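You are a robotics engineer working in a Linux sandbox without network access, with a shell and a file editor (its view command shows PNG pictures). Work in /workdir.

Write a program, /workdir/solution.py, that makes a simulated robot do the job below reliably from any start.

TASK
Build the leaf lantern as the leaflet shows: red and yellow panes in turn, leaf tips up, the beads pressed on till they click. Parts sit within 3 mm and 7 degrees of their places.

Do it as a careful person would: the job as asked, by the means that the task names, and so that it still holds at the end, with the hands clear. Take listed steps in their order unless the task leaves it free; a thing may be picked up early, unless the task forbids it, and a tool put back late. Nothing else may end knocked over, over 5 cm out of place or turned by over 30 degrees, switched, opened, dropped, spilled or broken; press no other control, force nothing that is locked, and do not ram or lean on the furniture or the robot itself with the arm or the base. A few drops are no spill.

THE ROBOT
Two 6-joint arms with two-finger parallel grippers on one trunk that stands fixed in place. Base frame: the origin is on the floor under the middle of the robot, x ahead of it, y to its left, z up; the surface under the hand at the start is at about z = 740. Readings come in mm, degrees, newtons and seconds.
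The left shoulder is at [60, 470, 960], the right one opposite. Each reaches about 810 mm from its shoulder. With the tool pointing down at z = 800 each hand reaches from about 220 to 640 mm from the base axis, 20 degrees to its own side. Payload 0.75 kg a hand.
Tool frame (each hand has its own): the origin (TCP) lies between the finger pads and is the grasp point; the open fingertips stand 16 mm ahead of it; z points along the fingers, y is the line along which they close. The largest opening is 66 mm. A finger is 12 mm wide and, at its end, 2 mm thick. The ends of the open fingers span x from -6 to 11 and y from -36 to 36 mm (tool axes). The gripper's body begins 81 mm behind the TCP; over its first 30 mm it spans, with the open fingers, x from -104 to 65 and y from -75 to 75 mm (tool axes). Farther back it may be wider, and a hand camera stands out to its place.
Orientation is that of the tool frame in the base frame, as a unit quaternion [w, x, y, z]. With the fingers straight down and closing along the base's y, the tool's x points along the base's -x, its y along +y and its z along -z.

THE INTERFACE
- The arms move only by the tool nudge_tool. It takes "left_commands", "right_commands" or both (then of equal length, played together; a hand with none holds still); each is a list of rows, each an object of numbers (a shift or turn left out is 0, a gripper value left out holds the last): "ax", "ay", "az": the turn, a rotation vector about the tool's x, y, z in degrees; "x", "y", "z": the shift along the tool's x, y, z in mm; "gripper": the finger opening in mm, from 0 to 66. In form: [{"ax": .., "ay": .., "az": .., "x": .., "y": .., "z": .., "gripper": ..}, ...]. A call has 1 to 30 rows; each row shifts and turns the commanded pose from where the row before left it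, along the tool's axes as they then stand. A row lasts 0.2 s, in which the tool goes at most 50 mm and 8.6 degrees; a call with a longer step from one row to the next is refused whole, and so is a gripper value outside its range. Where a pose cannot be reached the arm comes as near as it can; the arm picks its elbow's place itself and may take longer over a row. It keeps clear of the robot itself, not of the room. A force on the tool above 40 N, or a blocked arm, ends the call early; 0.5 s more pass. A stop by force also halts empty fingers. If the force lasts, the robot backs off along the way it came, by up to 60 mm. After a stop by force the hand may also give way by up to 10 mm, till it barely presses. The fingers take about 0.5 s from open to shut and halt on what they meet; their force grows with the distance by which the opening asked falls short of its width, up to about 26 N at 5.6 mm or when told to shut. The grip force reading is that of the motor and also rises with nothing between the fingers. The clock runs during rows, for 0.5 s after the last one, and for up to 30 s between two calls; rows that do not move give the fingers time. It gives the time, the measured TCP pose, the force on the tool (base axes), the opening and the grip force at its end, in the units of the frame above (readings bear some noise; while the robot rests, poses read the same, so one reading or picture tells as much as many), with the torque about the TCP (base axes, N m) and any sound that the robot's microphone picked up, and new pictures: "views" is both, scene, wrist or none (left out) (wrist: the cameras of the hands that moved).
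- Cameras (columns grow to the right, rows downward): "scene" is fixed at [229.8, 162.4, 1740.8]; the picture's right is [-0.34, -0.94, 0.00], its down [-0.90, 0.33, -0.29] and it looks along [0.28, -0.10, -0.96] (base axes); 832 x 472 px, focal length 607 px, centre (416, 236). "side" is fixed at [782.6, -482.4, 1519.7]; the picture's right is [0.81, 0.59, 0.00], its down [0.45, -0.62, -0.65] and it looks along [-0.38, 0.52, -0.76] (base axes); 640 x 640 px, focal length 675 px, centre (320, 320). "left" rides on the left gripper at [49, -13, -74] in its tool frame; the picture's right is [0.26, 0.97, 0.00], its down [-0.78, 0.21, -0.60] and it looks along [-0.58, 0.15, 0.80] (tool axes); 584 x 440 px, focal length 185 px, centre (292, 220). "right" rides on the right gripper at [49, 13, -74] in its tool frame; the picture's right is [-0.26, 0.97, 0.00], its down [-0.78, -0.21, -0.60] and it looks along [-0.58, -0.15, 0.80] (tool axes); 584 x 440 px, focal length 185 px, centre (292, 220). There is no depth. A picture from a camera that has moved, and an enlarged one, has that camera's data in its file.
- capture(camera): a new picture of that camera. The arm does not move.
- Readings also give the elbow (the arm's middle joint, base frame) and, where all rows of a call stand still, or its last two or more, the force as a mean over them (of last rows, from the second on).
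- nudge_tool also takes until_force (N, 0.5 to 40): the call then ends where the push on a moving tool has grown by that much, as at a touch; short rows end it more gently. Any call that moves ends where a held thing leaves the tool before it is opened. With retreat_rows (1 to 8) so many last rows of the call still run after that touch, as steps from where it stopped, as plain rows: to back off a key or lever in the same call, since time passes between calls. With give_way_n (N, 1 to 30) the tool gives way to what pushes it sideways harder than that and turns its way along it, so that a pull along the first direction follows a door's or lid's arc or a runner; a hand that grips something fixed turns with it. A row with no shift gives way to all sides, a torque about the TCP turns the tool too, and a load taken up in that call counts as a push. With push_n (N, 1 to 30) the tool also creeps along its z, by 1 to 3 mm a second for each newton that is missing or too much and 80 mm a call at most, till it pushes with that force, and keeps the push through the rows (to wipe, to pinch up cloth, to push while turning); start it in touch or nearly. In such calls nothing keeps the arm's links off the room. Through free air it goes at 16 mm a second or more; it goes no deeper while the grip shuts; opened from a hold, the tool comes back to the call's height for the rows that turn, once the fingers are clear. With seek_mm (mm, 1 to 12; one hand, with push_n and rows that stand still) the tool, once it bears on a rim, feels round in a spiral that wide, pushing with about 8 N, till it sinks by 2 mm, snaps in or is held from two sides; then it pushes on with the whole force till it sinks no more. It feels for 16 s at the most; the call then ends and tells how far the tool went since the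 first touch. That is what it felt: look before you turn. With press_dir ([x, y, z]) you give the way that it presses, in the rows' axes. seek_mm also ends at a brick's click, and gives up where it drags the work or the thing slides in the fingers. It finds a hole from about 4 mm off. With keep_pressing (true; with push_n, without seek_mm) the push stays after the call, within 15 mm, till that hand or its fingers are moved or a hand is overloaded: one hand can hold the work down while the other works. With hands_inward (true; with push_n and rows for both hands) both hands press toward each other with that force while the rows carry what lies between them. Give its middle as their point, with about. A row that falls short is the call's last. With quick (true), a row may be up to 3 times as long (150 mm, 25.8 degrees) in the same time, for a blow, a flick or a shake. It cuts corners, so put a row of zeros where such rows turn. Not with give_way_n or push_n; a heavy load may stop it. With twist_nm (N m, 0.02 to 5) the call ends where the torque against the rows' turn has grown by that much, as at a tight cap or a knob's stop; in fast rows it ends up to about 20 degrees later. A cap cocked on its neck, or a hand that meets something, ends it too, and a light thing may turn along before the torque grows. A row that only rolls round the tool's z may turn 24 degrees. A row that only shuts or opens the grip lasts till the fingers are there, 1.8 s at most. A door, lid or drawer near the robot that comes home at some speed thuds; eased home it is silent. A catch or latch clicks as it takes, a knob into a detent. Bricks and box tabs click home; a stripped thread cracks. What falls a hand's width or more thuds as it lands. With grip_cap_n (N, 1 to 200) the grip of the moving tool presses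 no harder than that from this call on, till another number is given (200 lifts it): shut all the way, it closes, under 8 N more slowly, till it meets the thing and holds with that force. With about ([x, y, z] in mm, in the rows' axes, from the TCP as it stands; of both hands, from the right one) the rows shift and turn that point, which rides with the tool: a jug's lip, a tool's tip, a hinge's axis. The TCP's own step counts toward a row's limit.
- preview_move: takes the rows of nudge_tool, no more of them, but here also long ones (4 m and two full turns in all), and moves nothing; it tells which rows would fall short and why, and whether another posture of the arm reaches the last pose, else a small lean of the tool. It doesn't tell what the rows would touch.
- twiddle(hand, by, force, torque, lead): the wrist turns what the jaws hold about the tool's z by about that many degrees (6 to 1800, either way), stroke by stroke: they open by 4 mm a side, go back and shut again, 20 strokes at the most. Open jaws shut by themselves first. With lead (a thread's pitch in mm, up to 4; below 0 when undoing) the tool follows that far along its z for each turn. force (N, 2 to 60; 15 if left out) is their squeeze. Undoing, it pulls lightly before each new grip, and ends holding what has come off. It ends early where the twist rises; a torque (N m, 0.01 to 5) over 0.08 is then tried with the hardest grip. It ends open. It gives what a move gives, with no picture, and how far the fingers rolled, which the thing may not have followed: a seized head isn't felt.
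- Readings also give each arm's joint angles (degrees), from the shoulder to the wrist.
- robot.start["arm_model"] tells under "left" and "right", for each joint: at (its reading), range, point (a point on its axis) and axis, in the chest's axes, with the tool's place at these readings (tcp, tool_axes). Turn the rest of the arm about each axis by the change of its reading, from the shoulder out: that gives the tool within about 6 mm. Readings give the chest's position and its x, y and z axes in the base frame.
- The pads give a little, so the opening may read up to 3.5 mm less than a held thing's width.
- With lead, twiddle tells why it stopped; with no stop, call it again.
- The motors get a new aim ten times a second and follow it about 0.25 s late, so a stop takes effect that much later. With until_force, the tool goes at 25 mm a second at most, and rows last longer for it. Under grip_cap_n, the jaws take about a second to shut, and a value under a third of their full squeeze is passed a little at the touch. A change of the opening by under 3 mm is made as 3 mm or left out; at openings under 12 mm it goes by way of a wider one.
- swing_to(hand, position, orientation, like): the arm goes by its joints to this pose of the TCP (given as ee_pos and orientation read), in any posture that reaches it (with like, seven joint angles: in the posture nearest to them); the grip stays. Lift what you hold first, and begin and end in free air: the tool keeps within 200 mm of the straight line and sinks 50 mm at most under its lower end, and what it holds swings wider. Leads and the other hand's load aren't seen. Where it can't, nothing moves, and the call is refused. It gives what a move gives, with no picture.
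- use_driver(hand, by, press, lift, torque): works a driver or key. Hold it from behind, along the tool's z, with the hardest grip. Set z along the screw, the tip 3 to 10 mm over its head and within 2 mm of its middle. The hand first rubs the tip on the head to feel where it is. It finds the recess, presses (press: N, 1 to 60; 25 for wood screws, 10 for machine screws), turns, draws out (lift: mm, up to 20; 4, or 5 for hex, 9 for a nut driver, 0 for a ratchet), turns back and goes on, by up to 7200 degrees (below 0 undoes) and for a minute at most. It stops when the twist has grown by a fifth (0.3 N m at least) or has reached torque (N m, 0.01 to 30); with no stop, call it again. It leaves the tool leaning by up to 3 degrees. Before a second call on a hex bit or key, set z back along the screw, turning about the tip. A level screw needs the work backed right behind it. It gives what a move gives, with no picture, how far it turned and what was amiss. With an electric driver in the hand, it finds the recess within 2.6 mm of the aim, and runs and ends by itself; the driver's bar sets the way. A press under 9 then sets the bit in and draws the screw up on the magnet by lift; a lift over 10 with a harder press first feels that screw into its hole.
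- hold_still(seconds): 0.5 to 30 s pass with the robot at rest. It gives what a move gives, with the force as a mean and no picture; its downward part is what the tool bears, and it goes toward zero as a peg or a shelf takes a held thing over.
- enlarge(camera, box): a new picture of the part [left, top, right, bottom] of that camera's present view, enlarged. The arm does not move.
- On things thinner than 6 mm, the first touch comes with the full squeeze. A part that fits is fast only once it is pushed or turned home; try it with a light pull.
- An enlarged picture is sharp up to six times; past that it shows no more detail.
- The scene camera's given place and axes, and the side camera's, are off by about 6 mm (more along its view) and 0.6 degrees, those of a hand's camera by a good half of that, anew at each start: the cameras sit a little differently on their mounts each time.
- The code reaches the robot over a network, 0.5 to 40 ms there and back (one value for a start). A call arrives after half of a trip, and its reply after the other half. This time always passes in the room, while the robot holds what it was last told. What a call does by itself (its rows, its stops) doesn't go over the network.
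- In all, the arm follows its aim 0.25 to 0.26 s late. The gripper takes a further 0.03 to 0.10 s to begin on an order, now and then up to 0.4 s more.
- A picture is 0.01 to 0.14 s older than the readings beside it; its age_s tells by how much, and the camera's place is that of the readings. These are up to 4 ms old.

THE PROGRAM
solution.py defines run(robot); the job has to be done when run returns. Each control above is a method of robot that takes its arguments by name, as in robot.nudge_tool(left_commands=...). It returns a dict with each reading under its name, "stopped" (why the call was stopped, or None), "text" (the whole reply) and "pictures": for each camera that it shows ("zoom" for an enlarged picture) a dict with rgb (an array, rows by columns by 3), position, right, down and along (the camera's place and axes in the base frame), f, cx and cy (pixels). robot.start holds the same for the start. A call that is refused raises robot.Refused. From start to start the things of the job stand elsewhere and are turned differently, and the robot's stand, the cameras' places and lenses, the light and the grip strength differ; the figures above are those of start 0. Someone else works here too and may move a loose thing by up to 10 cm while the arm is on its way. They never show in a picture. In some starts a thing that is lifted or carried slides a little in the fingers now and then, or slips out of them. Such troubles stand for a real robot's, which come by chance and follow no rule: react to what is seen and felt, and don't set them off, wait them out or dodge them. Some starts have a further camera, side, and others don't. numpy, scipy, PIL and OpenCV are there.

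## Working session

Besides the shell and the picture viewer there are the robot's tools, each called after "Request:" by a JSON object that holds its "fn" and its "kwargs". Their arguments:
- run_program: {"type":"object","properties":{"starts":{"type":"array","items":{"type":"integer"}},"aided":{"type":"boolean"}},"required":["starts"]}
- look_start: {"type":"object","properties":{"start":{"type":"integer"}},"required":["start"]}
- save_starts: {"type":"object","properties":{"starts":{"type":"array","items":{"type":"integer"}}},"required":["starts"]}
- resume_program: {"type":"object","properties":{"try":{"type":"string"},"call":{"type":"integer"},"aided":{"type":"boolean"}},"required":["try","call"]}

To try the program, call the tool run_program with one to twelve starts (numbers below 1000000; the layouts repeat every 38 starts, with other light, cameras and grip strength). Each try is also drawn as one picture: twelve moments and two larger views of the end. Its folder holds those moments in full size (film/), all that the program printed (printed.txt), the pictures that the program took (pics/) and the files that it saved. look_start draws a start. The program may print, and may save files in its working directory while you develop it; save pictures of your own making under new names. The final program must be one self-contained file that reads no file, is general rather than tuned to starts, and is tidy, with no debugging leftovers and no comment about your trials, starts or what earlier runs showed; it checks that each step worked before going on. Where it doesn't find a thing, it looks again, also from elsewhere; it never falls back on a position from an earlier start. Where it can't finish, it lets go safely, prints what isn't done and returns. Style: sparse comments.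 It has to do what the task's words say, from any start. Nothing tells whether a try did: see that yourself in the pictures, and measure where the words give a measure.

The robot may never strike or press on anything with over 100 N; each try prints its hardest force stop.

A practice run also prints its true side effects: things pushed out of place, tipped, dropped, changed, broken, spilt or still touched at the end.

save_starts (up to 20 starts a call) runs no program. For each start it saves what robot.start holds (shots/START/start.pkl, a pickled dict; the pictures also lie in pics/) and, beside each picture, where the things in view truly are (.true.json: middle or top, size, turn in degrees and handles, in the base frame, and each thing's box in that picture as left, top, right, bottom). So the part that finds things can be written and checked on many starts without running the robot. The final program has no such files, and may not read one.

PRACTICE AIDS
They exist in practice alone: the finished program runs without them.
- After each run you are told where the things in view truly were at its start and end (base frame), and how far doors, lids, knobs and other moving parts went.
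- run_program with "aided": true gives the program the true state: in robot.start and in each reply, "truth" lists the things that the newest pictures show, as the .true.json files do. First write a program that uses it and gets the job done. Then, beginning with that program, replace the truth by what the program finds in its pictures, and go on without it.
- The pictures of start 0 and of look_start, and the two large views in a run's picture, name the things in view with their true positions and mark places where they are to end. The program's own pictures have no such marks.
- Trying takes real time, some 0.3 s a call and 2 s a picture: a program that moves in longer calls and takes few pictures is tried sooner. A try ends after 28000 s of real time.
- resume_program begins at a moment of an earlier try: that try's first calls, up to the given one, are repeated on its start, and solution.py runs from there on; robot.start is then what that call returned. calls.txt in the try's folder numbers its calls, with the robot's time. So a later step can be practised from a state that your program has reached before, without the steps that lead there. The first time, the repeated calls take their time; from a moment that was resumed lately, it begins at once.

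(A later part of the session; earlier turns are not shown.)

```bash
cd /workdir && cat src/h_moves.py && sed -n 1,330p src/i_job.py
```

```text
# ---------------------------------------------------------------- moving about

SIGHTS = [(0, 0), (0, 30), (0, 55), (25, 0), (20, 40), (35, 35)]
# So far up, back along the tool, and toward the shoulder.
DETOURS = [(0, 0, 0), (35, 0, 0), (70, 0, 0), (0, 70, 0), (110, 0, 0), (60, 90, 0), (170, 0, 0), (0, 150, 0),
           (110, 0, 60), (170, 0, 60), (240, 0, 0), (170, 0, 120), (240, 0, 120)]


def room(arm, T, obstacles, opening, enough=ROOMY + 1):
    least = obstacles.room(arm.hand.cloud(opening), T, enough)
    return obstacles.room(arm.thing.kind.cloud, T @ arm.hold, least) if arm.thing else least


def inward(arm, T):
    return unit((apply(arm.cal.stand(), arm.chain.shoulder) - T[:3, 3]) * (1, 1, 0))


def way_out(arm, T, obstacles, opening, later):
    """A pose that a straight line from T reaches, with room all round for the fingers to go to the later opening."""
    def roomy(pose):
        return room(arm, pose, obstacles, (opening, later)) >= ROOMY

    if roomy(T):
        return T
    start = room(arm, T, obstacles, opening)
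    ways = [EZ, -T[:3, 2]] + [unit(EZ + k * inward(arm, T)) for k in (0.4, 1, 2.5)]
    for slack in (0, 3):
        for way in ways:
            for far in range(6, 220, 6):
                end = shift(*way * far) @ T
                if room(arm, end, obstacles, opening) < min(start, 4) - 0.5 - slack or arm.reachable(end, 9, 7) is None:
                    break
                if roomy(end):
                    return end
    raise Trouble("the %s hand has no free way" % arm.side)


def way_between(arm, A, B, obstacles, openings):
    """Joint angles from one roomy pose to another, over or round what lies between."""
    def aside(T, up, back, least):
        for pull in range(least, 240, 30):
            q = arm.reachable(shift(*up * EZ + pull * inward(arm, T)) @ T @ shift(z=-back))
            if q is not None:
                return [q]
        return []

    a, b = arm.reachable(A, 3, 2), arm.reachable(B, 3, 2)
    if a is not None and b is not None:
        for margin, detour in itertools.product((ROOMY - 3, ROOMY / 2), DETOURS):
            for first, last in ((0, 1), (1, 0), (1, 1)) if any(detour) else ((0, 0),):
                stations = [a] + aside(A, *detour) * first + aside(B, *detour) * last + [b]
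                checks = (q for p, r in zip(stations, stations[1:])
                          for q in np.linspace(p, r, 2 + int(np.abs(r - p) @ (40, 40, 25, 15, 18, 8))))
                if all(room(arm, arm.cal.tool(q), obstacles, openings) > margin for q in checks):
                    return [q for p, r in zip(stations, stations[1:]) for q in arm.curved(p, r)]
    raise Trouble("the %s hand finds no way there" % arm.side)


def vantage(arms, obstacles, pts, distances, dislike):
    """An arm and a pose that show these points; dislike gives a cost for each direction from them to the eye."""
    found, point = [], pts.mean(0)
    for arm, yaw, (tilt, ahead), far in itertools.product(arms, range(0, 360, 20), SIGHTS, distances):
        T = pointing(point, yaw, tilt) @ shift(far * math.sin(ahead * RAD), 0, -far * math.cos(ahead * RAD))
        q = arm.reachable(T, 25, 20) if wrist_within(arm, T) else None
        if q is not None:
            eye = (T @ arm.cal.lens())[:3, 3]
            found.append((strain(q) + tilt / 60 + far / 80 + 0.5 * arm.parked + dislike(unit(eye - point)), arm, T, q, eye))
    solids = [(solid, T) for solid, T in obstacles.placed if solid.distance(apply(inv(T), [point]))[0] > 0]
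    best = None
    for cost, arm, T, q, eye in sorted(found, key=lambda f: f[0]):
        if best is not None and cost > best[0]:
            break
        cost += 6 * hidden(eye, pts, solids, 0).mean()
        if best is None or cost < best[0]:
            if room(arm, T, obstacles, 66) >= ROOMY and obstacles.room(FOREARM.cloud, arm.forearm(q), 11) > 10:
                best = cost, arm, T
    return best and best[1:]


def unlike(sights, elevation=55):
    """A dislike of views like earlier ones, and of those much steeper or flatter than this."""
    def cost(sight):
        alike = max([soft(sight @ other, 0.4, 1) for other in sights], default=0)
        return 4 * alike + abs(math.degrees(math.asin(sight[2])) - elevation) / 25
    return cost


# ---------------------------------------------------------------- the job

POST_FOOT = BASE_TOP - TENON
SLOTS = {
    LIGHT: [shift(z=BASE_TOP - RECESS)],
    POST: [S @ upright((0, 0, POST_FOOT), 180) for S in SPOKES],
    PANE: [turn(EZ, 30 + 60 * k) @ shift(PIN_RING * math.cos(30 * RAD), 0, BASE_TOP) for k in range(6)],
    ROOF: [shift(z=POST_FOOT + POST_TOP)],
    BEAD: [S @ shift(z=POST_FOOT + POST_TOP + ROOF_THICK) for S in SPOKES],
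}
KIT = [(BASE, 1, None), (POST, 6, None), (ROOF, 1, None), (LIGHT, 1, None), (PANE, 3, "red"), (PANE, 3, "yellow"),
       (BEAD, 6, None)]
FIRST_LOOKS = [(330, 130, 175, -20, 0), (330, 130, 170, -95, 0), (350, 150, 170, 50, 0), (440, 50, 175, -25, 25),
               (290, 270, 170, 0, -20), (450, 240, 175, -10, 15)]
PRESSES = range(2, 33, 3)
ROUND_PIN, ROUND_GROOVES = block((-25, 25), (-25, 25), (-12, 30)), block((-10, 10), (-42, 42), (40, 108))
NEAR, FAR = (70, 100, 140, 190), (130, 160, 200, 250)


def corners(things):
    return np.concatenate([apply(t.T, t.kind.points) for t in things])


def apart(kind, A, B):
    """How far the corners of a thing lie apart in two poses."""
    return np.linalg.norm(apply(A, kind.points) - apply(like(kind, B, A), kind.points), axis=1).max()


def like(kind, T, goal):
    """Of the poses that look like T, the nearest to the goal."""
    poses = T @ (turns(6) if kind is BASE else HANDLING[kind].turns)
    return max(poses, key=lambda pose: np.trace(pose[:3, :3].T @ goal[:3, :3]))


def face_on(normal):
    return lambda sight: 6 * (1 - abs(sight @ normal))


class Job:
    def __init__(self, robot):
        self.ears = Ears()
        self.arms = left, right = Arm(robot, "left", self.ears), Arm(robot, "right", self.ears)
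        left.other, right.other = right, left
        self.bench = self.base = self.lost = self.slot = None
        self.failures, self.costs, self.colours = collections.Counter(), {}, None

    # ------------------------------------------------------------ moving

    def obstacles(self, arm):
        return Obstacles(self.bench.fixed + self.bench.solids(arm.thing) + arm.other.solids())

    def moved(self, arm, done):
        """After a move: is all well with the arm and what it holds?"""
        if arm.thing:
            arm.thing.T = arm.pose @ arm.hold
            if arm.width < arm.held_width - min(4, arm.held_width / 2):
                thing, arm.thing = arm.thing, None
                raise Lost(thing, "slipped out of the fingers")
        if not done:
            raise Trouble("the %s arm was stopped" % arm.side)

    def line(self, arm, T, **options):
        self.moved(arm, arm.line(T, **options))

    def settle(self, arm, T, tip=(0, 0, 0), tol=(0.6, 1.5, 0.8)):
        off = arm.settle(T, tip, tol)
        self.moved(arm, True)
        return off

    def travel(self, arm, T, opening=None, parking=False):
        if not (parking or arm.other.parked or arm.other.thing):
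            self.park(arm.other)
        obstacles, width = self.obstacles(arm), arm.width if opening is None else opening
        A, B = way_out(arm, arm.pose, obstacles, arm.width, width), way_out(arm, T, obstacles, width, arm.width)
        path = way_between(arm, A, B, obstacles, (arm.width, width))
        arm.parked = False
        if np.abs(gap(arm.pose, A)).max() > 1:
            self.line(arm, A)
        self.moved(arm, arm.follow(path, grip=opening, pause=1))
        if B is not T:
            self.line(arm, T, pause=1)

    def park(self, arm):
        sign = 1 if arm.side == "left" else -1
        T = pointing((280, sign * 440, 270), -sign * 20)
        if self.bench:
            self.travel(arm, T, None if arm.thing else 66, parking=True)
        else:
            arm.follow(arm.curved(arm.q, arm.reachable(T)))
        arm.parked = True

    def go_see(self, pts, distances, dislike, busy=()):
        """Bring a free hand to where its camera shows these points, and tell which; None if none gets there."""
        free = [arm for arm in self.arms if not arm.thing]
        busy = list(busy) + [s for arm in self.arms if arm.thing for s in arm.solids()]
        found = vantage(free, Obstacles(self.bench.fixed + self.bench.solids() + busy), pts, distances, dislike)
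        if found:
            self.travel(*found, 66)
            return found[0]

    # ------------------------------------------------------------ finding things

    def look(self, arm, *closer):
        """A picture, and enlarged ones of these sets of points."""
        view = arm.capture()
        return [view] + [zoom for pts in closer if (zoom := arm.enlarge(view, pts))]

    def survey(self):
        """Calibrate both arms on the mat's grid, and find the kit."""
        views = []
        for arm in self.arms:
            arm.rest()
        for arm, sign in zip(self.arms, (1, -1)):
            self.park(arm.other)
            if arm.other.locks:
                arm.cal.x[12:18] = arm.other.cal.x[12:18]
            for x, y, z, yaw, tilt in FIRST_LOOKS:
                arm.follow(arm.curved(arm.q, arm.reachable(pointing((x, sign * y, z), sign * yaw, tilt))), pause=1)
                views.append(arm.capture())
            arm.parked = False
            if arm.locks < 3:
                raise Trouble("the mat's grid was not found")
        views = [v for v in views if v.locked]
        for attempt in range(4):
            self.bench = Bench(views, self.arms[0].trunk())
            self.bench.fixed.append((Solid(block((0, 900), (-900, 900), (0, 135))), np.eye(4)))
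            views += self.sweep(self.bench.spread((0.04, 0.25, 0.5, 0.75, 0.92) if attempt else (0.04, 0.85)), views)
            self.bench = Bench(views, self.arms[0].trunk())
            missing = [kind.name for kind in self.find_missing(views) if kind is not BEAD]
            if not missing:
                self.bench.add_holders()
                return
        raise Trouble("not all of the kit was found: " + ", ".join(missing))

    def sweep(self, points, before):
        """A picture of each of these places, from a new side."""
        views = []
        for point in points:
            seen = [unit(w.T[:3, 3] - point) for w in before + views if w.shows(w.project(point))]
            if arm := self.go_see(point + ring(9), FAR, unlike(seen, 65)):
                views += self.look(arm)
        return views

    def find_missing(self, views):
        """Look in the views for what the kit lacks, and tell which kinds it still lacks."""
        bench, lacking = self.bench, []
        if self.base and not bench.all(BASE) and self.feel_lantern(views) > 0.38:
            bench.things.append(self.base)
        for kind, count, colour in KIT:
            wanted = count - len(bench.all(kind, colour))
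            if wanted and len(bench.find(views, kind, wanted, colour)) < wanted:
                lacking.append(kind)
        for base in bench.all(BASE):
            if self.base not in (None, base):
                self.put_lantern(like(BASE, base.T, self.base.T))
                bench.things[bench.things.index(base)] = self.base
            self.base = self.base or base
        return lacking

    def search(self, kind, near=None):
        """Look for missing things of a kind: first round where one was, then all over the bench."""
        for arm in self.arms:
            if arm.thing and not arm.parked:
                self.park(arm)
        rounds = [self.bench.spread(shares) for shares in ((0.04, 0.25), (0.5, 0.75, 0.92), (0, 0.2, 0.4), (0.6, 0.8, 1))]
        if near is not None:
            rounds.insert(0, (*near[:2], 20) + ring(35, 0, 3))
        views = []
        for points in rounds:
            views += self.sweep(points, views)
            lacking = self.find_missing(views)
            P('  search', kind.name, [k.name for k in lacking]); TR(self.arms[0].robot)  # dev
            if kind not in lacking:
                break
        SHOW('search', views, self.bench.all(kind)[-1:] or [self.base], [])  # dev

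    def examine(self, bead):
        """See from close by how a bead lies."""
        views, sights, share = [], [], 0
        for n in range(4):
            arm = self.go_see(bead.middle + ring(6), NEAR, unlike(sights, 48))
            if not arm:
                break
            views.append(self.look(arm, bead.middle + block((-17, 17), (-17, 17), (-14, 14)))[-1])
            sights.append(unit(views[-1].T[:3, 3] - bead.middle))
            if n:
                share, clarity = self.bench.pose_bead(bead, views)
                P('  examine', bead.middle, round(lean(bead.T)), round(share, 2), round(clarity, 2))  # dev
                SHOW('examine', views, [bead], self.bench.solids(bead))  # dev
                if share < 0.3 or clarity > 0.15:
                    break
        if share < 0.3:
            raise Lost(bead, "is not where it was")
        bead.sure = True

    def locate(self, arm, thing):
        """Look again at a thing that is about to be taken."""
        views, before = self.look(arm, corners([thing])), thing.T
        tilt, yaw = {PANE: (1.5, 1), POST: (0.7, 0.1)}.get(thing.kind, (0.7, 4))
        if arm.other.thing is thing:
            found = self.bench.refit(thing, views, (2, 2, 2), (2, 2, 2), arm.other.solids())
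        else:
            found = self.bench.refit(thing, views, (1.2, 1.2, 0.2), (tilt, tilt, yaw))
            if found.share < (0.4 if thing.kind in (PANE, BEAD) else 0.6):
                wide = self.bench.refit(thing, views, (7, 7, 0.2), (tilt, tilt, 3 * yaw))
                found = wide if wide.share > found.share + 0.1 else found
        P('  locate', thing.kind.name, gap(before, found.T) / DEG, round(found.share, 2), found.count, views[0].locked)  # dev
        SHOW('locate', views, [Thing(thing.kind, found.T)], self.bench.solids(thing))  # dev
        if found.count > 20 and found.share < 0.28:
            raise Trouble("the offered part was not seen") if arm.other.thing is thing else Lost(thing, "is not where it was")
        thing.T = found.T
        if apart(thing.kind, before, found.T) > 9:
            raise Trouble("the %s has moved" % thing.kind.name)

    def feel_hold(self, arm, views):
        """Measure how the thing lies in the fingers."""
        thing, tool = arm.thing, arm.pose
        thing.T, pad = tool @ arm.hold, tool @ shift(2, 0, 8)
        blockers = self.bench.solids(thing)
        fall = np.r_[EZ - tool[2, 1] * tool[:3, 1], 0, 0, 0]
        found = fit([thing], views, blockers, pad, doubt((1.2, 0.5, 1.2), (0.7, 2, 1), tool))
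        wide = fit([thing], views, blockers, pad, doubt((2.5, 0.5, 2.5), (1, 10, 2), tool) + 20 * np.outer(fall, fall))
        if wide.share > max(found.share + 0.06, 0.4) and wide.count > found.count / 2:
            found = wide
        P('  hold', thing.kind.name, gap(inv(tool) @ pad, inv(tool) @ found.T) / DEG, round(found.share, 2), round(wide.share, 2), found.count, len(views))  # dev
        thing.T = found.T @ inv(pad) @ thing.T
        SHOW('hold', views, [thing], blockers)  # dev
        arm.hold = inv(tool) @ thing.T

    def lantern(self):
        return [t for t in self.bench.things if t is not self.base and t.slot is not None] + [self.base]

    def put_lantern(self, T):
        move = T @ inv(self.base.T)
        for part in self.lantern():
            part.T = T if part is self.base else move @ part.T

    def feel_lantern(self, views):
        """Measure where the base and the parts on it are, and tell how much of their outline shows there."""
        parts, before = self.lantern(), self.base.T
        blockers = self.bench.solids(*parts)
        found = fit(parts, views, blockers, before, doubt((0.6, 0.6, 0.15), (0.03, 0.03, 0.5)))
        if found.share < 0.5:
            wide = fit(parts, views, blockers, before, doubt((6, 6, 0.15), (0.03, 0.03, 5)))
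            found = wide if wide.share > found.share + 0.1 else found
        P('  lantern', gap(before, found.T) / DEG, round(found.share, 2), found.count, views and views[0].locked)  # dev
        if found.count > 40 and found.share >= 0.2:
            self.put_lantern(upright((*found.T[:2, 3], before[2, 3]), heading(found.T)))
        elif found.count > 40 and self.base in self.bench.things:
            SHOW('nolantern', views, parts, blockers)  # dev
            raise Lost(self.base, "is not where it was")
        if views: SHOW('lantern', views, parts, blockers)  # dev
        return found.share

    def watch(self, arm, pts, but=None):
        """A close picture of these points at the lantern, its camera's place set right by the lantern itself."""
        view = self.look(arm, pts)[-1]
        view.mask(arm.other.solids())
        parts = [part for part in self.lantern() if part is not but]
        found = fit(parts, [view], self.bench.solids(*parts), self.base.T, doubt((2.5, 2.5, 1.5), (0.05, 0.05, 0.5)))
        P('  watch', gap(self.base.T, found.T) / DEG, round(found.share, 2), found.count)  # dev
        view.T = self.base.T @ inv(found.T) @ view.T
        return [view] if found.share > 0.3 else []

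    # ------------------------------------------------------------ handling

    def take(self, thing, arm, grasp, pose):
        thing.T = like(thing.kind, thing.T, pose)
        giver = arm.other if arm.other.thing is thing else None
        self.travel(arm, thing.T @ grasp.pose @ shift(z=-STAND_OFF), grasp.opening)
        self.locate(arm, thing)
        self.line(arm, thing.T @ grasp.pose @ shift(z=-20), step=12)
        self.settle(arm, thing.T @ grasp.pose @ shift(z=-20), tol=(1.2, 2, 1.5))
        self.locate(arm, thing)
        self.line(arm, thing.T @ grasp.pose, step=8)
        off = self.settle(arm, thing.T @ grasp.pose, tol=(0.8, 1, 1))
        seen = gap(inv(grasp.pose), inv(arm.pose) @ thing.T)
        width = arm.grip(0)
        P('  grip', arm.side, width, round(off, 2), seen / DEG)  # dev
        if not grasp.width - min(4, grasp.width * 0.7) < width < grasp.width + 2:
            self.let_go(arm, grasp)
            thing.sure = thing.kind is not BEAD
            raise Trouble("the fingers missed the " + thing.kind.name)
        arm.thing, arm.grasp, arm.held_width = thing, grasp, width
        arm.hold = turn(EY, seen[4] / RAD) @ inv(grasp.pose)
        at = apply(inv(thing.T), apply(arm.pose, (2, 0, 8)))
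        arm.hold = shift(*((2, 0, 8) - apply(arm.hold, at)) * (1, 0, 1)) @ arm.hold
        if giver:
            self.let_go(giver, giver.grasp)
            self.park(giver)
        else:
            self.draw(arm, raised(arm.pose, HANDLING[thing.kind].lift + thing.sunk))
        self.feel_hold(arm, self.look(arm, corners([thing])))

    def draw(self, arm, T):
        """Rise to T by short stages, so that a thing which binds in its seat takes nothing along."""
        start, stalls = arm.pose, 0
        while (left := T[2, 3] - arm.pose[2, 3]) > 3:
            self.line(arm, raised(T, min(7 + 3 * stalls - left, 3 + 2 * stalls)), step=8, free=False)
            stalls += T[2, 3] - arm.pose[2, 3] > left - 1
            P('  draw', gap(T, arm.pose) / DEG, stalls)  # dev
            if stalls > 3:
                self.line(arm, start, step=8, free=False)
                self.let_go(arm, arm.grasp)
                raise Trouble("a part binds in its seat")
        arm.thing.sunk = 0.0

    def let_go(self, arm, grasp):
        arm.thing = None
        arm.send([arm.q + arm.bands.lead(arm.q, 0)], pause=3, grip=grasp.opening)
        arm.line(arm.pose @ shift(z=-STAND_OFF), step=12, pause=1)

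    def offer(self, thing, arm, grasp, tool):
        self.travel(arm, tool)
        self.feel_hold(arm, self.look(arm, corners([thing])))

    def rest(self, thing, arm, grasp, pose):
        self.travel(arm, raised(pose, 15) @ inv(arm.hold))
        self.feel_hold(arm, self.look(arm, corners([thing])))
        self.settle(arm, raised(pose, 6) @ inv(arm.hold), tol=(3, 2, 1.5))
        self.line(arm, raised(pose, -0.7) @ inv(arm.hold), step=4, free=False)
        thing.T = shift(*thing.middle[:2] - apply(pose, thing.kind.middle)[:2]) @ pose
        thing.sure = thing.kind is not BEAD
        self.let_go(arm, grasp)

    def post_watcher(self, arm, pose):
        """Bring the free hand to watch a fitting that the holding hand's camera can't judge."""
        tools = [raised(pose, h) @ inv(arm.hold) @ shift(z=-back) for h in (0, 45, 90) for back in (0, STAND_OFF)]
```

```bash
cd /workdir && sed -n 330,650p src/i_job.py; cat src/z_main.py; cat lib.py; cat build.py
```

```text
        tools = [raised(pose, h) @ inv(arm.hold) @ shift(z=-back) for h in (0, 45, 90) for back in (0, STAND_OFF)]
        busy = [s for T in tools if (q := arm.reachable(T, 3, 2)) is not None for s in arm.solids(q)]
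        if arm.thing.kind is ROOF:
            return self.go_see(apply(pose, ring(75, -25)), (190, 230, 280), unlike([], 25), busy)
        if arm.thing.kind is PANE and arm.grasp.width < PANE_WIDE / 2:
            return self.go_see(apply(pose, block((0,), (-15, 15), (112, 130, 150))), FAR, face_on(pose[:3, 0]), busy)
        if arm.thing.kind is BEAD and lean(tools[0]) < 158:
            return self.go_see(apply(pose, np.r_[ring(7, 13), ring(3, 6)]), FAR, face_on(tools[0][:3, 1]), busy)

    def fit(self, thing, arm, grasp, pose):
        kind, handling = thing.kind, HANDLING[thing.kind]
        place, foot = inv(self.base.T) @ pose, kind.points[kind.points[:, 2] < 1]

        def tool(height, aside=(0, 0)):
            return shift(*aside, height) @ self.base.T @ place @ inv(arm.hold)

        def measure():
            low = apply(thing.T, kind.points[kind.points[:, 2] < 25])
            views = self.look(arm, np.r_[low, low - (0, 0, 15)])
            if kind is not ROOF:
                self.feel_lantern(views)
            elif watcher:
                self.feel_lantern(self.look(watcher, corners(self.lantern())))
            if kind is not ROOF and watcher:
                views += self.watch(watcher, np.r_[corners([thing]), apply(pose, ROUND_PIN if kind is BEAD else ROUND_GROOVES)])
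            self.feel_hold(arm, views)
            TR(arm.robot)  # dev

        error = lambda: gap(self.base.T @ place, arm.pose @ arm.hold) / DEG  # dev
        self.travel(arm, tool(handling.clear + 5))
        watcher = self.post_watcher(arm, pose)
        measure()
        self.settle(arm, tool(handling.clear), arm.hold[:3, 3], (1, 2, 1))
        probe, aside = min(handling.entry, 8), np.zeros(2)
        enough = 5 if kind is BEAD else probe / 2 - 0.5
        self.ears.clicked = False
        for attempt in range(8):
            self.line(arm, tool(handling.entry + 4, aside), step=6)
            measure()
            off = self.settle(arm, tool(handling.entry + 3, aside), arm.hold[:3, 3], (0.45, 1.2, 0.7))
            P('  hover', error(), round(off, 2))  # dev
            unstrained = self.base.T
            if kind is BEAD:
                self.moved(arm, arm.descend(tool(handling.entry - probe, aside), arm.hold[:3, 3]))
            else:
                self.line(arm, tool(handling.entry - probe, aside), step=4, free=False, pause=1)
            P('  probe', error(), arm.force)  # dev
            measure()
            P('  seen', error())  # dev
            miss = apply(thing.T, foot) - apply(self.base.T @ place, foot)
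            entered = miss[:, 2].max() < handling.entry - enough and np.linalg.norm(miss[:, :2].mean(0)) < 3.5
            if entered or self.ears.clicked:
                seat = seating(arm, arm.held(3), kind, self.base.T @ place, Obstacles(self.bench.fixed + self.bench.solids(thing)))
                break
            self.line(arm, tool(handling.entry + 7), step=6, free=False)
            aside = ring(0.5 + attempt * 0.12, 0, 1, 137 * attempt)[0, :2] * (attempt > 0)
        else:
            seat = None
        if not seat:
            thing.sunk = probe
            self.draw(arm, tool(handling.clear))
            raise Trouble("the %s does not go in" % kind.name)
        if kind is BEAD and not seat[1]:
            self.put_lantern(unstrained)
            self.moved(arm, arm.descend(tool(0), arm.hold[:3, 3]))
            self.press(arm, apply(arm.hold, kind.middle), apply(self.base.T @ place, kind.middle))
        else:
            self.line(arm, tool(seat[1] - 1), step=10, free=False)
        P('  home', error(), arm.force, seat[1])  # dev
        thing.T, thing.slot = self.base.T @ place, self.slot
        self.let_go(arm, grasp)
        thing.fast = kind is not BEAD or self.ears.clicked
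        if not (kind is BEAD and thing.fast):
            self.check(thing, self.watch(watcher or arm, np.r_[corners([thing]), corners([thing]) + (0, 0, 15)], thing), seat[1])

    def press(self, arm, tip, point):
        """Bear on a bead harder and harder till it clicks or slips, keeping the tool's point tip over a point."""
        q, aside = arm.q, np.zeros(3)
        for force, sway in [(force, 0) for force in PRESSES] + [(PRESSES[-2], sway) for sway in ring(1.5, 0, 4)]:
            off = apply(arm.pose, tip) - point
            if self.ears.clicked or off[2] < -3.5 or np.hypot(*off[:2]) > 4.5 or arm.force[2] > 35:
                break
            aside += 0.8 * (sway - off) * (1, 1, 0)
            if not arm.press(q, point, force, aside):
                break
            P('  press', force, aside[:2], apply(arm.pose, tip) - point, 'dq', (arm.q - q) / RAD, 'lead', (arm.command - arm.q) / RAD, arm.force, self.ears.clicked, self.ears.beads_on)  # dev

    def click(self, bead):
        """Press home a bead that sits on its pin."""
        obstacles = Obstacles(self.bench.fixed + self.bench.solids(bead))
        ways = [(found[0] + grasp.cost + arm.parked / 2 + 2 * self.failures["click", arm, grasp.name], arm, grasp, found[1])
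                for arm in self.arms for grasp in PRESSING if (found := taking(arm, grasp, BEAD, bead.T, obstacles, 15))]
        if not ways or self.failures["click"] > 6:
            raise Defeat("a bead could not be pressed home")
        _, arm, grasp, pose = min(ways, key=lambda way: way[0])
        self.failures.update(["click", ("click", arm, grasp.name)])
        place, tip = inv(self.base.T) @ pose @ grasp.pose, apply(inv(grasp.pose), (0, 0, BEAD_HIGH))
        over = raised(place, 0 if grasp.opening else 5)
        P('click', arm.side, grasp.name)  # dev
        self.travel(arm, self.base.T @ over @ shift(z=-STAND_OFF), grasp.opening)
        for back in (20, 0):
            self.feel_lantern(self.look(arm, corners([bead]) - (0, 0, 8)))
            self.line(arm, self.base.T @ over @ shift(z=-back), step=8)
            self.settle(arm, self.base.T @ over @ shift(z=-back), tip, (0.7 + back / 30, 1.2, 1.5))
        self.ears.clicked = False
        P('  over', apply(arm.pose, tip) - apply(self.base.T @ place, tip))  # dev
        if grasp.opening:
            arm.grip(0)
        else:
            self.moved(arm, arm.descend(self.base.T @ place, tip))
        self.press(arm, tip, apply(self.base.T @ place, tip))
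        P('  regrip', arm.width); SHOW('pressed', self.look(arm, corners([bead])), [bead], []); TR(arm.robot)  # dev
        if not grasp.opening:
            self.line(arm, self.base.T @ raised(place, 8), step=6, free=False)
        self.let_go(arm, grasp)
        bead.fast |= self.ears.clicked
        if not self.ears.clicked:
            self.check(bead, [], 0)

    def rise(self, bead):
        """How far a bead stands over its place."""
        arm = self.go_see(bead.middle + ring(9), FAR, unlike([], 20))
        views = self.watch(arm, apply(bead.T, ROUND_PIN), bead) if arm else []
        found = self.bench.refit(bead, views, (0.4, 0.4, 1.5), (0, 0, 0))
        P('  rise', bead.slot, gap(bead.T, found.T)[:3], round(found.share, 2), found.count); TR(self.arms[0].robot)  # dev
        return found.T[2, 3] - bead.T[2, 3]

    def check(self, part, views, drop):
        """See that a part which was let go sits in its place."""
        kind, sights = part.kind, []
        for more in (True, True, False):
            there = self.bench.refit(part, views, (0.7, 0.7, 0.5), (0.7, 0.7, 1))
            found = self.bench.refit(part, views, (2.5, 2.5, 2.5 + drop / 2), (3, 3, 3))
            astray = found.share > there.share + 0.08 and apart(kind, part.T, found.T) > 3
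            P('  check', gap(part.T, found.T) / DEG, round(there.share, 2), round(found.share, 2), there.count); TR(self.arms[0].robot)  # dev
            if views: SHOW('check', views, [Thing(kind, found.T)], self.bench.solids(part))  # dev
            if there.count > 15 and there.share > 0.4 and not astray:
                return
            pts = apply(part.T, kind.middle + 0.5 * (kind.points - kind.middle))
            if more and (arm := self.go_see(pts, FAR, unlike(sights, 35))):
                views = views + self.watch(arm, corners([part]), part)
                sights.append(unit(arm.pose[:3, 3] - part.middle))
        if there.count > 15 and max(there.share, found.share) < 0.25:
            part.slot = None
            raise Lost(part, "is not in its place")
        if astray:
            part.sunk = max(0, part.T[2, 3] + HANDLING[kind].entry - found.T[2, 3])
            part.T, part.slot = found.T, None
            raise Trouble("the %s is not home" % kind.name)

    # ------------------------------------------------------------ the steps of the leaflet

    def open_slots(self, kind):
        return sorted(set(range(len(SLOTS[kind]))) - {part.slot for part in self.bench.all(kind) if part.fast})

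    def next_slot(self, kind):
        """The open slot that would suffer most from being left to the last, unless its best pane is still hemmed in."""
        def cost(k, others):
            obstacles = Obstacles(self.bench.fixed + self.bench.solids() + [
                s for j in others if j != k for s in Thing(kind, self.base.T @ SLOTS[kind][j]).solids])
            best = 99
            for grasp in sorted(HANDLING[kind].grasps, key=lambda g: g.cost):
                for arm in self.arms if grasp.cost < best else ():
                    best = min(best, (fitting(arm, grasp, kind, self.base.T @ SLOTS[kind][k], obstacles) or [99])[0])
            return best

        @functools.cache
        def regret(k):
            loose = self.loose(kind, k)
            found = loose and self.plan(loose, kind, k)
            return found[2] - self.match(loose, [j for j in slots if j % 2 == k % 2]) if found else 99

        slots = self.open_slots(kind)
        if len(slots) == 1:
            return slots[0]
        order = sorted(slots, key=lambda k: 0.99 * cost(k, ()) - cost(k, slots))
        for k in order:
            if kind is not PANE or regret(k) < 4:
                return k
        return min(order, key=regret)

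    def loose(self, kind, slot):
        things = [t for t in self.bench.all(kind, self.colours[slot] if kind is PANE else None) if t.slot is None]
        return [t for t in things if t.sunk] or things

    def match(self, panes, slots):
        """The least cost of bringing these panes to these slots."""
        return min((sum(self.costs.get(pair, 10) for pair in zip(order, slots)) for order in itertools.permutations(panes)))

    def lay_out(self):
        """Reckon what each pane would cost in each slot, and choose which slots are to be the red ones."""
        panes, bench = self.bench.all(PANE), copy.copy(self.bench)
        for pane, k in itertools.product(panes, range(6)):
            bench.things = [t for t in self.bench.things if t is pane or t not in panes]
            found = best_route(bench, self.arms, {pane: 0}, self.base.T @ SLOTS[PANE][k], collections.Counter())
            self.costs[pane, k] = found[2] if found else 80
        reds, yellows = self.bench.all(PANE, "red"), self.bench.all(PANE, "yellow")
        first = min((0, 1), key=lambda k: self.match(reds, range(k, 6, 2)) + self.match(yellows, range(1 - k, 6, 2)))
        self.colours = ["red" if k % 2 == first else "yellow" for k in range(6)]

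    def plan(self, loose, kind, slot):
        others = [k for k in self.open_slots(PANE) if k != slot and k % 2 == slot % 2]
        things = {thing: self.match([t for t in loose if t is not thing], others) if kind is PANE else 0 for thing in loose}
        return best_route(self.bench, self.arms, things, self.base.T @ SLOTS[kind][slot], self.failures)

    def advance(self, kind):
        """Plan from the present state, and take the plan's first step."""
        if self.lost:
            thing, self.lost = self.lost, None
            self.search(thing.kind, thing.middle)
        for part in self.bench.all(kind):
            if part.slot == self.slot and self.bench.all(BASE):
                return self.click(part)
        loose = self.loose(kind, self.slot)
        if not loose or not self.bench.all(BASE):
            self.failures["search"] += 1
            if self.failures["search"] > 2:
                raise Defeat("a %s was not found" % (BASE if loose else kind).name)
            return self.search(BASE if loose else kind)
        found = self.plan(loose, kind, self.slot)
        if not found:
            for arm in self.arms:
                if arm.thing:
                    return self.put_down(arm)
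            raise Defeat("the hands have no way to fit a " + kind.name)
        thing, steps, cost = found
        P(kind.name, self.slot, 'from', thing.T[:3, 3], round(cost, 1), [(s.verb, s.arm.side[0], s.grasp.name, s.grasp.slack) for s in steps])  # dev
        if not thing.sure:
            return self.examine(thing)
        for step in steps[:2 if steps[0].verb == "offer" else 1]:
            try:
                getattr(self, step.verb)(thing, *step[1:])
            except Lost:
                raise
            except Trouble:
                self.failures[step.verb, step.arm, step.grasp.name] += 1
                raise

    def attempt(self, step, *arguments):
        """Take a step, and tell what went wrong in it."""
        try:
            step(*arguments)
        except Trouble as trouble:
            P('  TROUBLE', trouble); TR(self.arms[0].robot)  # dev
            if isinstance(trouble, Lost) and trouble.thing in self.bench.things:
                self.lost = trouble.thing
                self.bench.things.remove(self.lost)
            checkpoint(self.arms[0].robot, self, 'trouble')  # dev
            return str(trouble)

    def fill(self, kind):
        """Fit all parts of a kind, going on from whatever happens."""
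        while self.open_slots(kind):
            self.failures.clear()
            self.slot, last = self.next_slot(kind), "too many steps"
            for _ in range(30):
                last = self.attempt(self.advance, kind) or last
                if self.slot not in self.open_slots(kind):
                    break
            else:
                raise Defeat(last)
            checkpoint(self.arms[0].robot, self, '%s %d' % (kind.name, self.slot))  # dev

    def build(self):
        self.fill(LIGHT)
        self.fill(POST)
        self.lay_out()
        self.fill(PANE)
        self.fill(ROOF)
        self.ears.beads_on = 0
        if len(self.bench.all(BEAD)) < 6:
            self.search(BEAD)
        self.fill(BEAD)
        for _ in range(3):
            for bead in sorted(self.bench.all(BEAD), key=self.rise, reverse=True) if self.ears.beads_on < 6 else ():
                if self.ears.beads_on < 6 and bead in self.lantern():
                    self.failures.clear()
                    self.attempt(self.click, bead)
                    self.fill(BEAD)
        if self.ears.beads_on < 6:
            raise Defeat("a bead came loose and could not be pressed home")

    def put_down(self, arm):
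        """Set what the arm holds back in its place or on a free part of the mat, upright if that can be done."""
        thing, grasp = arm.thing, arm.held(2)
        obstacles, spots = Obstacles(self.bench.fixed + self.bench.solids(thing)), list(rests(self.bench, self.arms, thing))
        for T in [thing.origin] + spots * (thing.kind not in (POST, PANE)):
            if found := taking(arm, grasp, thing.kind, T, obstacles, 15):
                return self.rest(thing, arm, grasp, found[1])
        pts, ways = np.r_[arm.hand.cloud(grasp.opening).pts, apply(arm.hold, thing.kind.points)], []
        for spot, yaw, tilt in itertools.product({(*T[:2, 3], 0) for T in spots}, ALL_ROUND, range(-60, 61, 15)):
            tool = pointing(spot, yaw, tilt)
            tool = raised(tool, 2 - apply(tool, pts)[:, 2].min())
            if arm.reachable(tool) is not None and room(arm, raised(tool, 5), obstacles, grasp.opening) > 4:
                ways.append((apply(tool @ arm.hold, thing.kind.middle)[2], tool))
        if not ways:
            raise Defeat("there is no free place for the " + thing.kind.name)
        tool = min(ways, key=lambda way: way[0])[1]
        self.travel(arm, raised(tool, 15))
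        self.line(arm, tool, step=4, free=False)
        self.let_go(arm, grasp)
        raise Lost(thing, "was laid aside")

    def finish(self):
        """Empty both hands and take them clear of the work."""
        for arm in sorted(self.arms, key=lambda arm: not arm.thing) * 2:
            try:
                if arm.thing:
                    self.put_down(arm)
                if not arm.parked:
                    self.park(arm)
            except (Trouble, Defeat) as trouble:
                print("While clearing the hands, %s." % trouble)

    def undone(self):
        counts = {kind: len(self.open_slots(kind) if self.bench else SLOTS[kind]) for kind in SLOTS}
        return ", ".join("%d x %s" % (count, kind.name) for kind, count in counts.items() if count)


def run(robot):
    robot = Counted(robot)  # dev
    job = Job(robot)
    try:
        job.survey()
        checkpoint(robot, job, 'survey')  # dev
        job.build()
    except (Trouble, Defeat, robot.Refused) as problem:
        print("Stopped: %s." % problem)
        P("Stopped: %s." % problem)  # dev
    job.finish()
    TR(robot, 'end'); checkpoint(robot, job, 'end')  # dev
    print("Not fitted: %s." % job.undone() if job.undone() else "The lantern is built.")
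import glob as _g, pickle, time, sys
for _f in sorted(_g.glob('/workdir/src/[a-y]_*.py')): exec(compile(open(_f).read(),_f,'exec'))
np.set_printoptions(precision=2, suppress=True, linewidth=190)
import json
from PIL import Image
def loadpic(path):
    d=json.load(open(path[:-4]+'.json')); d['rgb']=np.array(Image.open(path).convert('RGB')); return d

import os
TIMES={}
class Counted:
    """dev wrapper: counts calls, keeps last truth"""
    def __init__(s,robot,n=0):
        s._r=robot; s.n=n; s.start=robot.start; s.Refused=robot.Refused; s.truth={}
    def __getattr__(s,k):
        f=getattr(s._r,k)
        def g(**kw):
            s.n+=1
            t=time.time(); r=f(**kw); x=TIMES.setdefault(k[:3],[0,0]); x[0]+=1; x[1]+=time.time()-t
            if isinstance(r,dict) and r.get('truth'): s.last_truth=r['truth']
            return r
        return g
_out=None
def P(*a):
    global _out
    if _out is None: _out=open('log.txt','w')
    print(*a,file=_out,flush=True)
DEG=np.r_[1,1,1,RAD,RAD,RAD]
import io
class _Pk(pickle.Pickler):
    def persistent_id(s,o):
        if isinstance(o,Counted): return 'robot'
        if isinstance(o,Kind): return 'K'+o.name
        if isinstance(o,Hand): return 'H'+('left' if o.body[-1].middle[1]<0 else 'right')
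    def reducer_override(s,o):
        if isinstance(o,type) and o.__name__ in globals() and globals()[o.__name__] is o: return _cls,(o.__name__,)
        return NotImplemented
def _cls(n): return globals()[n]
_n=[0]
def SHOW(name,views,things,blockers):
    v=views[-1]; _n[0]+=1; os.makedirs('show',exist_ok=True); fn='show/%03d_%s_%s'%(_n[0],name,things[-1].kind.name[:4])
    cv2.imwrite(fn+'.jpg',overlay(v,things,blockers)[...,::-1],[1,92]); print('    #%d'%_n[0],file=_out)
    if KEEP: pickle.dump(([dict(rgb=cv2.imencode('.png',w.rgb)[1],**{k:x for k,x in w.__dict__.items() if k not in('rgb','smooth')}) for w in views],[(t.kind.name,t.T) for t in things],[(s.points,T) for s,T in blockers]),open(fn+'.pkl','wb'))
KEEP=True
MOVES=[]
def loadshow(fn):
    V,TH,BL=pickle.load(open(fn,'rb')); out=[]
    for d in V:
        v=View.__new__(View); v.__dict__.update(d); v.rgb=cv2.imdecode(d['rgb'],1); v.smooth=cv2.GaussianBlur(v.rgb,(0,0),0.7); out.append(v)
    K={k.name:k for k in (BASE,POST,ROOF,LIGHT,PANE,BEAD)}
    return out,[Thing(K[n],T) for n,T in TH],[(Solid(p),T) for p,T in BL]
def ODD(r):
    o=[l for l in r['text'].split('\n') if l.strip() and not l.startswith(('t:','left_','right_','chest','left joints','right joints','truth'))]
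    if o or r['stopped']: P('  !!',r['stopped'],' | '.join(o)[:300])
def checkpoint(robot,state,name=''):
    with open('ck_%04d.pkl'%robot.n,'wb') as f: _Pk(f).dump(state)
    pickle.dump(MOVES,open('moves.pkl','wb')); P('checkpoint',robot.n,name,'cpu',round(time.process_time()),{k:(v[0],round(v[1]/v[0],2)) for k,v in TIMES.items()})
def restore(robot,path):
    class U(pickle.Unpickler):
        def persistent_load(s,pid): return robot if pid=='robot' else _H[pid[1:]] if pid[0]=='H' else {k.name:k for k in (BASE,POST,ROOF,LIGHT,PANE,BEAD,RACK,STAND)}[pid[1:]]
    return U(open(path,'rb')).load()
def box(c,s): return np.array(list(itertools.product(*[(c[i]-s[i],c[i]+s[i]) for i in range(3)])))
def aim(a,eye,target,prefer=None):
    """dev: tool pose whose camera at eye looks roughly at target"""
    best=None
    z0=unit(np.array(target,float)-eye)
    for dx in (0,-15,15,-30,30):
      for roll in range(0,360,10):
        x=unit(np.cross(z0,EZ) if abs(z0[2])<0.95 else np.cross(z0,EX)); C=frame(np.c_[x,np.cross(z0,x),z0],eye)@turn(EZ,roll)@turn(EX,dx)
        T=C@inv(a.cal.lens()); q=a.reachable(T)
        if q is None: continue
        low=apply(T,np.r_[box((0,0,-40),(15,45,56)),box((-20,0,-110),(85,75,30))])[:,2].min()
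        c=abs(dx)*0.02+abs(q[3])+abs(q[5])*0.5+max(0,30-low)*0.2+(prefer(T) if prefer else 0)
        if best is None or c<best[0]: best=c,T,low
    return best[1]
def loadviews(run):
    out=[]
    for d in pickle.load(open(run+'/views.pkl','rb')):
        v=View.__new__(View); v.__dict__.update(d); out.append(v)
        if not hasattr(v,'smooth'):
            v.free=True; v.smooth=cv2.GaussianBlur(v.rgb,(0,0),0.7); v.balance(np.array([0,0,4.6])); v.mask(_H[v.side].seen_solids(v.tool,v.width))
    return out
def rectify(v,T,xr,yr,S,grid=None,gamma=1.0):
    """dev: picture of the plane z=0 of frame T; x to the right, y up"""
    a,b=np.meshgrid(np.arange(xr[0],xr[1],1/S),np.arange(yr[1],yr[0],-1/S))
    px=v.project(apply(T,np.stack([a,b,0*a],-1))).astype(np.float32)
    im=cv2.remap((255*(v.rgb/255.)**gamma).astype(np.uint8),px[...,0],px[...,1],cv2.INTER_CUBIC)
    if grid:
        o=im.copy()
        for k in np.arange(math.ceil(xr[0]/grid)*grid,xr[1],grid):
            u=int(round((k-xr[0])*S)); cv2.line(o,(u,0),(u,9999),(0,255,255) if k else (255,0,0),1); cv2.putText(im,'%g'%k,(u,12),0,0.38,(255,0,255)); cv2.putText(o,'%g'%k,(u,12),0,0.38,(255,0,255))
        for k in np.arange(math.ceil(yr[0]/grid)*grid,yr[1],grid):
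            u=int(round((yr[1]-k)*S)); cv2.line(o,(0,u),(9999,u),(0,255,255) if k else (255,0,0),1); cv2.putText(im,'%g'%k,(0,u),0,0.38,(255,0,255)); cv2.putText(o,'%g'%k,(0,u),0,0.38,(255,0,255))
        im=cv2.addWeighted(im,0.55,o,0.45,0)
    return im
def side_of(v,T):
    """dev: frame whose xy plane holds T's z axis (as y) and faces the camera"""
    eye=apply(inv(T),v.T[:3,3]); n=unit(np.array([eye[0],eye[1],0])); return T@frame(np.c_[np.cross(EZ,n),EZ,n])
def odd(a): return [l for l in a.heard.split('\n') if not l.startswith(('t:','left_','right_','chest','left joints','right joints')) and 'chest axes' not in l]
_H={k:Hand(k) for k in ('left','right')}
def overlay(v,things,blockers=(),S=1,crop=None):
    """dev: outline points drawn on the picture"""
    im=cv2.resize(v.rgb,None,fx=S,fy=S,interpolation=cv2.INTER_CUBIC)
    at,n,c=outline(v,things,list(blockers)); px=(v.project(at)+0.5)*S-0.5
    for p in px: cv2.circle(im,tuple((p*16).astype(int).tolist()),12,(0,255,255),-1,cv2.LINE_AA,4)
    if crop is not None and len(px):
        lo=np.maximum(px.min(0)-crop,0).astype(int); hi=(px.max(0)+crop).astype(int); im=im[lo[1]:hi[1],lo[0]:hi[0]]
    return np.ascontiguousarray(im)
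_TB={}
def TR(robot,tag=''):
    """dev: true state of the parts in the lantern, relative to the base"""
    t=getattr(robot,'__dict__',{}).get('last_truth') or []
    for x in t:
        if x['name']=='lantern base': _TB['b']=x
    if 'b' not in _TB: return
    b=_TB['b']; c=np.array(b['centre']); out=['base %d,%d/%d/%d'%(*c[:2],b['yaw'],b['tilt'])]
    for x in t:
        d=np.array(x['centre'])-c; r=np.hypot(*d[:2]); a=math.degrees(math.atan2(d[1],d[0]))
        if r<90 and x is not b and 'light' not in x['name']:
            out.append('%s@%d r%d z%d t%d'%(x['name'].split()[-1][:2],round(a)%360,round(r),x['foot_top_z'][0]-749,x['tilt']))
    P('   T',tag,' | '.join(sorted(out)))
def pick(robot,options):
    """dev: restore the checkpoint that matches the robot's present joint angles"""
    best=None
    for o in options:
        r=Counted(robot,int(o[1])); job=restore(r,'/workdir/runs/%s/ck_%04d.pkl'%(o[0],int(o[1])))
        d=sum(np.abs(a.q-np.array(robot.start[a.side+'_joint angles'])[JOINTS]*RAD).sum() for a in job.arms)
        if best is None or d<best[0]: best=d,r,job,o
    P('resumed',best[3],best[0]); return best[1:]
import glob,sys,re,shutil,os
mode=sys.argv[1] if len(sys.argv)>1 else ''
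if mode in('dev','resume'):
    s="import sys; sys.path.insert(0,'/workdir')\nfrom lib import *\n"+open('src/z_main.py').read()
    if mode=='resume':
        opts=[(a.split('@',2)+['pass'])[:3] for a in sys.argv[2:]]
        s=s.replace('robot = Counted(robot)','robot, job, o = pick(robot, %r)'%opts).replace('    job = Job(robot)\n','').replace('job.survey()','exec(o[2], globals(), locals())')
    s=s.replace('def run(robot):','def run0(robot):')+"""
def run(robot):
    import traceback
    try: run0(robot)
    except Exception: P(traceback.format_exc()); print('CRASH',traceback.format_exc()[-300:])
"""
else:
    s=''.join(l for f in sorted(glob.glob('src/[a-z]_*.py')) for l in open(f) if not l.rstrip().endswith('# dev'))
open('solution.py','w').write(s); compile(s,'solution.py','exec'); print(len(s.splitlines()),'lines')
```

```bash
cd /workdir && ls runs | tail -40 | tr '\n' ' '; echo; grep -l -E 'slipped' runs/*/log.txt; for f in $(grep -l -E 'slipped' runs/*/log.txt); do echo == $f; grep -B4 -A3 -E 'slipped' $f | cut -c1-260 | head -12; done | head -90
```

```text
024_start53 024_start83 024_start85 025_start38 025_start40 025_start43 025_start46 025_start48 025_start49 025_start51 025_start53 026_start38 026_start40 026_start43 026_start44 026_start49 026_start50 026_start51 026_start53 027_start38 028_start39 028_start41 028_start52 028_start55 028_start56 028_start57 028_start76 028_start78 029_start52 030_start76 031_start56 032_start76 033_start121 033_start123 033_start80 033_start84 033_start86 033_start92 033_start93 033_start94 
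runs/024_start38/log.txt
runs/025_start43/log.txt
runs/026_start44/log.txt
runs/033_start121/log.txt
runs/033_start80/log.txt
== runs/024_start38/log.txt
  hold roof [ 0.2   0.01 -0.22  0.08  0.13 -0.29] 0.82 0.82 214 2
    #145
roof 0 from [381.8  316.94  13.38] 0.3 [('fit', 'l', ((0, 0, 26.5), 45, 15), 1)]
  !! stopped in row 5 (left hand): the held thing left the tool; the commanded pose is now the measured one stopped in row 5 (left hand): the held thing left the tool; the commanded pose is now the measured one
  TROUBLE the roof slipped out of the fingers
   T  base 529,91/-90/0 | pa@1 r54 z29 t0 | pa@120 r54 z29 t0 | pa@180 r54 z29 t0 | pa@241 r53 z29 t0 | pa@300 r53 z29 t0 | pa@60 r54 z29 t0 | po@150 r62 z16 t0 | po@210 r61 z16 t0 | po@271 r61 z16 t0 | po@30 r62 z16 t0 | po@330 r62 z16 t0 | po@90 r62 z16 t0
checkpoint 641 trouble cpu 118 {'swi': (3, 0.69), 'nud': (386, 1.94), 'cap': (134, 0.66), 'enl': (118, 0.55)}
   cand roof 285.0 473.0 0.37 [280.37 474.87  -9.  ] 45 0.1 222
--
  hold roof [ 0.23 -0.02  0.17 -0.03  0.02 -0.07] 0.78 0.78 214 2
    #149
roof 0 from [386.46 312.58  15.25] 0.3 [('fit', 'l', ((0, 0, 26.5), 45, 15), 1)]
== runs/025_start43/log.txt
checkpoint 186 trouble cpu 48 {'swi': (6, 1.12), 'nud': (113, 1.85), 'cap': (47, 0.66), 'enl': (20, 0.52)}
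  !! None stops so far: 3
  !! None stops so far: 3
  !! None stops so far: 3
  TROUBLE the post slipped out of the fingers
   T  base 450,16/-85/0 | po@35 r62 z16 t0
checkpoint 189 trouble cpu 48 {'swi': (6, 1.12), 'nud': (116, 1.88), 'cap': (47, 0.66), 'enl': (20, 0.52)}
  !! None stops so far: 3
== runs/026_start44/log.txt
  hold pane [-0.19 -0.27 -0.17  0.33  0.06  0.23] 0.55 0.55 289 2
    #169
pane 1 from [450.03 -79.72  20.54] 3.3 [('fit', 'l', ((0, 0, 76), 90, 42), 1)]
  !! stopped in row 5 (left hand): the held thing left the tool; the commanded pose is now the measured one stopped in row 5 (left hand): the held thing left the tool; the commanded pose is now the measured one
  TROUBLE the pane slipped out of the fingers
   T  base 482,140/-90/0 | pa@240 r54 z29 t0 | pa@300 r54 z29 t0 | pa@359 r54 z29 t0 | po@150 r62 z16 t0 | po@211 r62 z16 t0 | po@270 r62 z16 t0 | po@30 r62 z16 t0 | po@330 r62 z16 t0 | po@90 r62 z16 t0
checkpoint 612 trouble cpu 100 {'swi': (3, 0.8), 'nud': (367, 2.63), 'cap': (129, 0.98), 'enl': (113, 0.93)}
   cand pane 446.0 -78.0 0.53 [449.69 -81.37   0.02] 0 0.75 416
== runs/033_start121/log.txt
  hold pane [-0.03  0.21 -0.27 -0.14 -0.16  0.01] 0.6 0.6 259 2
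    #128
pane 2 from [555.53 -45.21  21.49] 4.0 [('fit', 'r', ((0, -14, 74), 90, 42), 1)]
  !! stopped in row 5 (right hand): the held thing left the tool; the commanded pose is now the measured one stopped in row 5 (right hand): the held thing left the tool; the commanded pose is now the measured one
  TROUBLE the pane slipped out of the fingers
   T  base 482,89/-90/0 | pa@0 r54 z29 t0 | pa@119 r54 z29 t0 | pa@241 r53 z29 t0 | pa@300 r53 z29 t0 | pa@60 r54 z29 t0 | po@150 r61 z16 t0 | po@210 r61 z16 t0 | po@271 r61 z16 t0 | po@30 r62 z16 t0 | po@331 r62 z16 t0 | po@90 r62 z16 t0
checkpoint 573 trouble cpu 74 {'swi': (3, 0.84), 'nud': (352, 2.15), 'cap': (117, 0.67), 'enl': (101, 0.63)}
   cand pane 546.0 -137.0 0.47 [ 549.52 -130.85    0.02] 0 0.13 452
== runs/033_start80/log.txt
  hold bead [ 1.45  0.56 -0.18  0.13  0.78 -0.04] 0.51 0.51 114 2
    #210
bead 1 from [ 291.38 -238.61   18.23] 6.9 [('rest', 'r', ((0, 0, 7.9), 0, 0), 1), ('take', 'l', ((0, 0, 7.9), 0, 0), 0), ('fit', 'l', ((0, 0, 7.9), 0, 0), 0)]
  !! stopped in row 6 (right hand): the held thing left the tool; the commanded pose is now the measured one stopped in row 6 (right hand): the held thing left the tool; the commanded pose is now the measured one
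  TROUBLE the bead slipped out of the fingers
   T  base 482,90/-90/0 | be@330 r62 z125 t0 | pa@0 r54 z29 t0 | pa@119 r54 z29 t0 | pa@180 r53 z29 t0 | pa@241 r54 z29 t0 | pa@301 r54 z29 t0 | pa@59 r54 z29 t0 | po@149 r62 z16 t0 | po@210 r62 z16 t0 | po@270 r62 z16 t0 | po@30 r62 z16 t0 | po@330 r62 z16 t0
checkpoint 915 trouble cpu 141 {'swi': (3, 0.76), 'nud': (540, 2.38), 'cap': (194, 0.66), 'enl': (178, 0.59)}
   cand bead 326.0 -153.0 0.71 [ 325.83 -152.92   -0.  ] 0 0.54 308
```

```bash
cd /workdir && ls runs/033_start121/show | tail -12; cat t37.py t20.py; ls runs/033_start121/pics | tail -5; ls runs/033_start121
```

```text
126_locate_pane.jpg
126_locate_pane.pkl
127_locate_pane.jpg
127_locate_pane.pkl
128_hold_pane.jpg
128_hold_pane.pkl
129_search_pane.jpg
129_search_pane.pkl
130_search_pane.jpg
130_search_pane.pkl
131_search_pane.jpg
131_search_pane.pkl
from lib import *
import glob
ims=[]
for n in sys.argv[2:]:
    f=glob.glob('runs/%s/show/%03d_*.pkl'%(sys.argv[1],int(n)))[0]
    V,TH,BL=loadshow(f)
    for v in V[1:] if len(V)>1 else V:
        im=overlay(v,TH,BL); s=330/im.shape[0]; im=cv2.resize(im,None,fx=s,fy=s); im=im[:,:440]
        ims.append(np.pad(im,((0,0),(0,440-im.shape[1]),(0,0))))
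while len(ims)%4: ims.append(ims[0]*0)
Image.fromarray(np.vstack([np.hstack(ims[i:i+4]) for i in range(0,len(ims),4)])).save('pics/m.png')
from lib import *
M=pickle.load(open('runs/%s/moves.pkl'%sys.argv[1],'rb'))
for m in M:
    side,free,n,pause,q0,c0,anchor,way,run,cmd,q1,load,J,call=m
    if int(sys.argv[2])<=call<=int(sys.argv[3]): print(call,side[0],n,'q0',np.degrees(q0).round(),'want',np.degrees(anchor-q0).round(1),'miss',np.degrees(q1-anchor),'mm',J[:3]@(q1-anchor))
781_left.png
783_left.json
783_left.png
785_left.json
785_left.png
calls.txt
ck_0038.pkl
ck_0080.pkl
ck_0119.pkl
ck_0161.pkl
ck_0205.pkl
ck_0252.pkl
ck_0287.pkl
ck_0328.pkl
ck_0376.pkl
ck_0429.pkl
ck_0467.pkl
ck_0506.pkl
ck_0553.pkl
ck_0573.pkl
ck_0732.pkl
film
film.png
log.txt
moves.pkl
pics
printed.txt
show
solution.py
```

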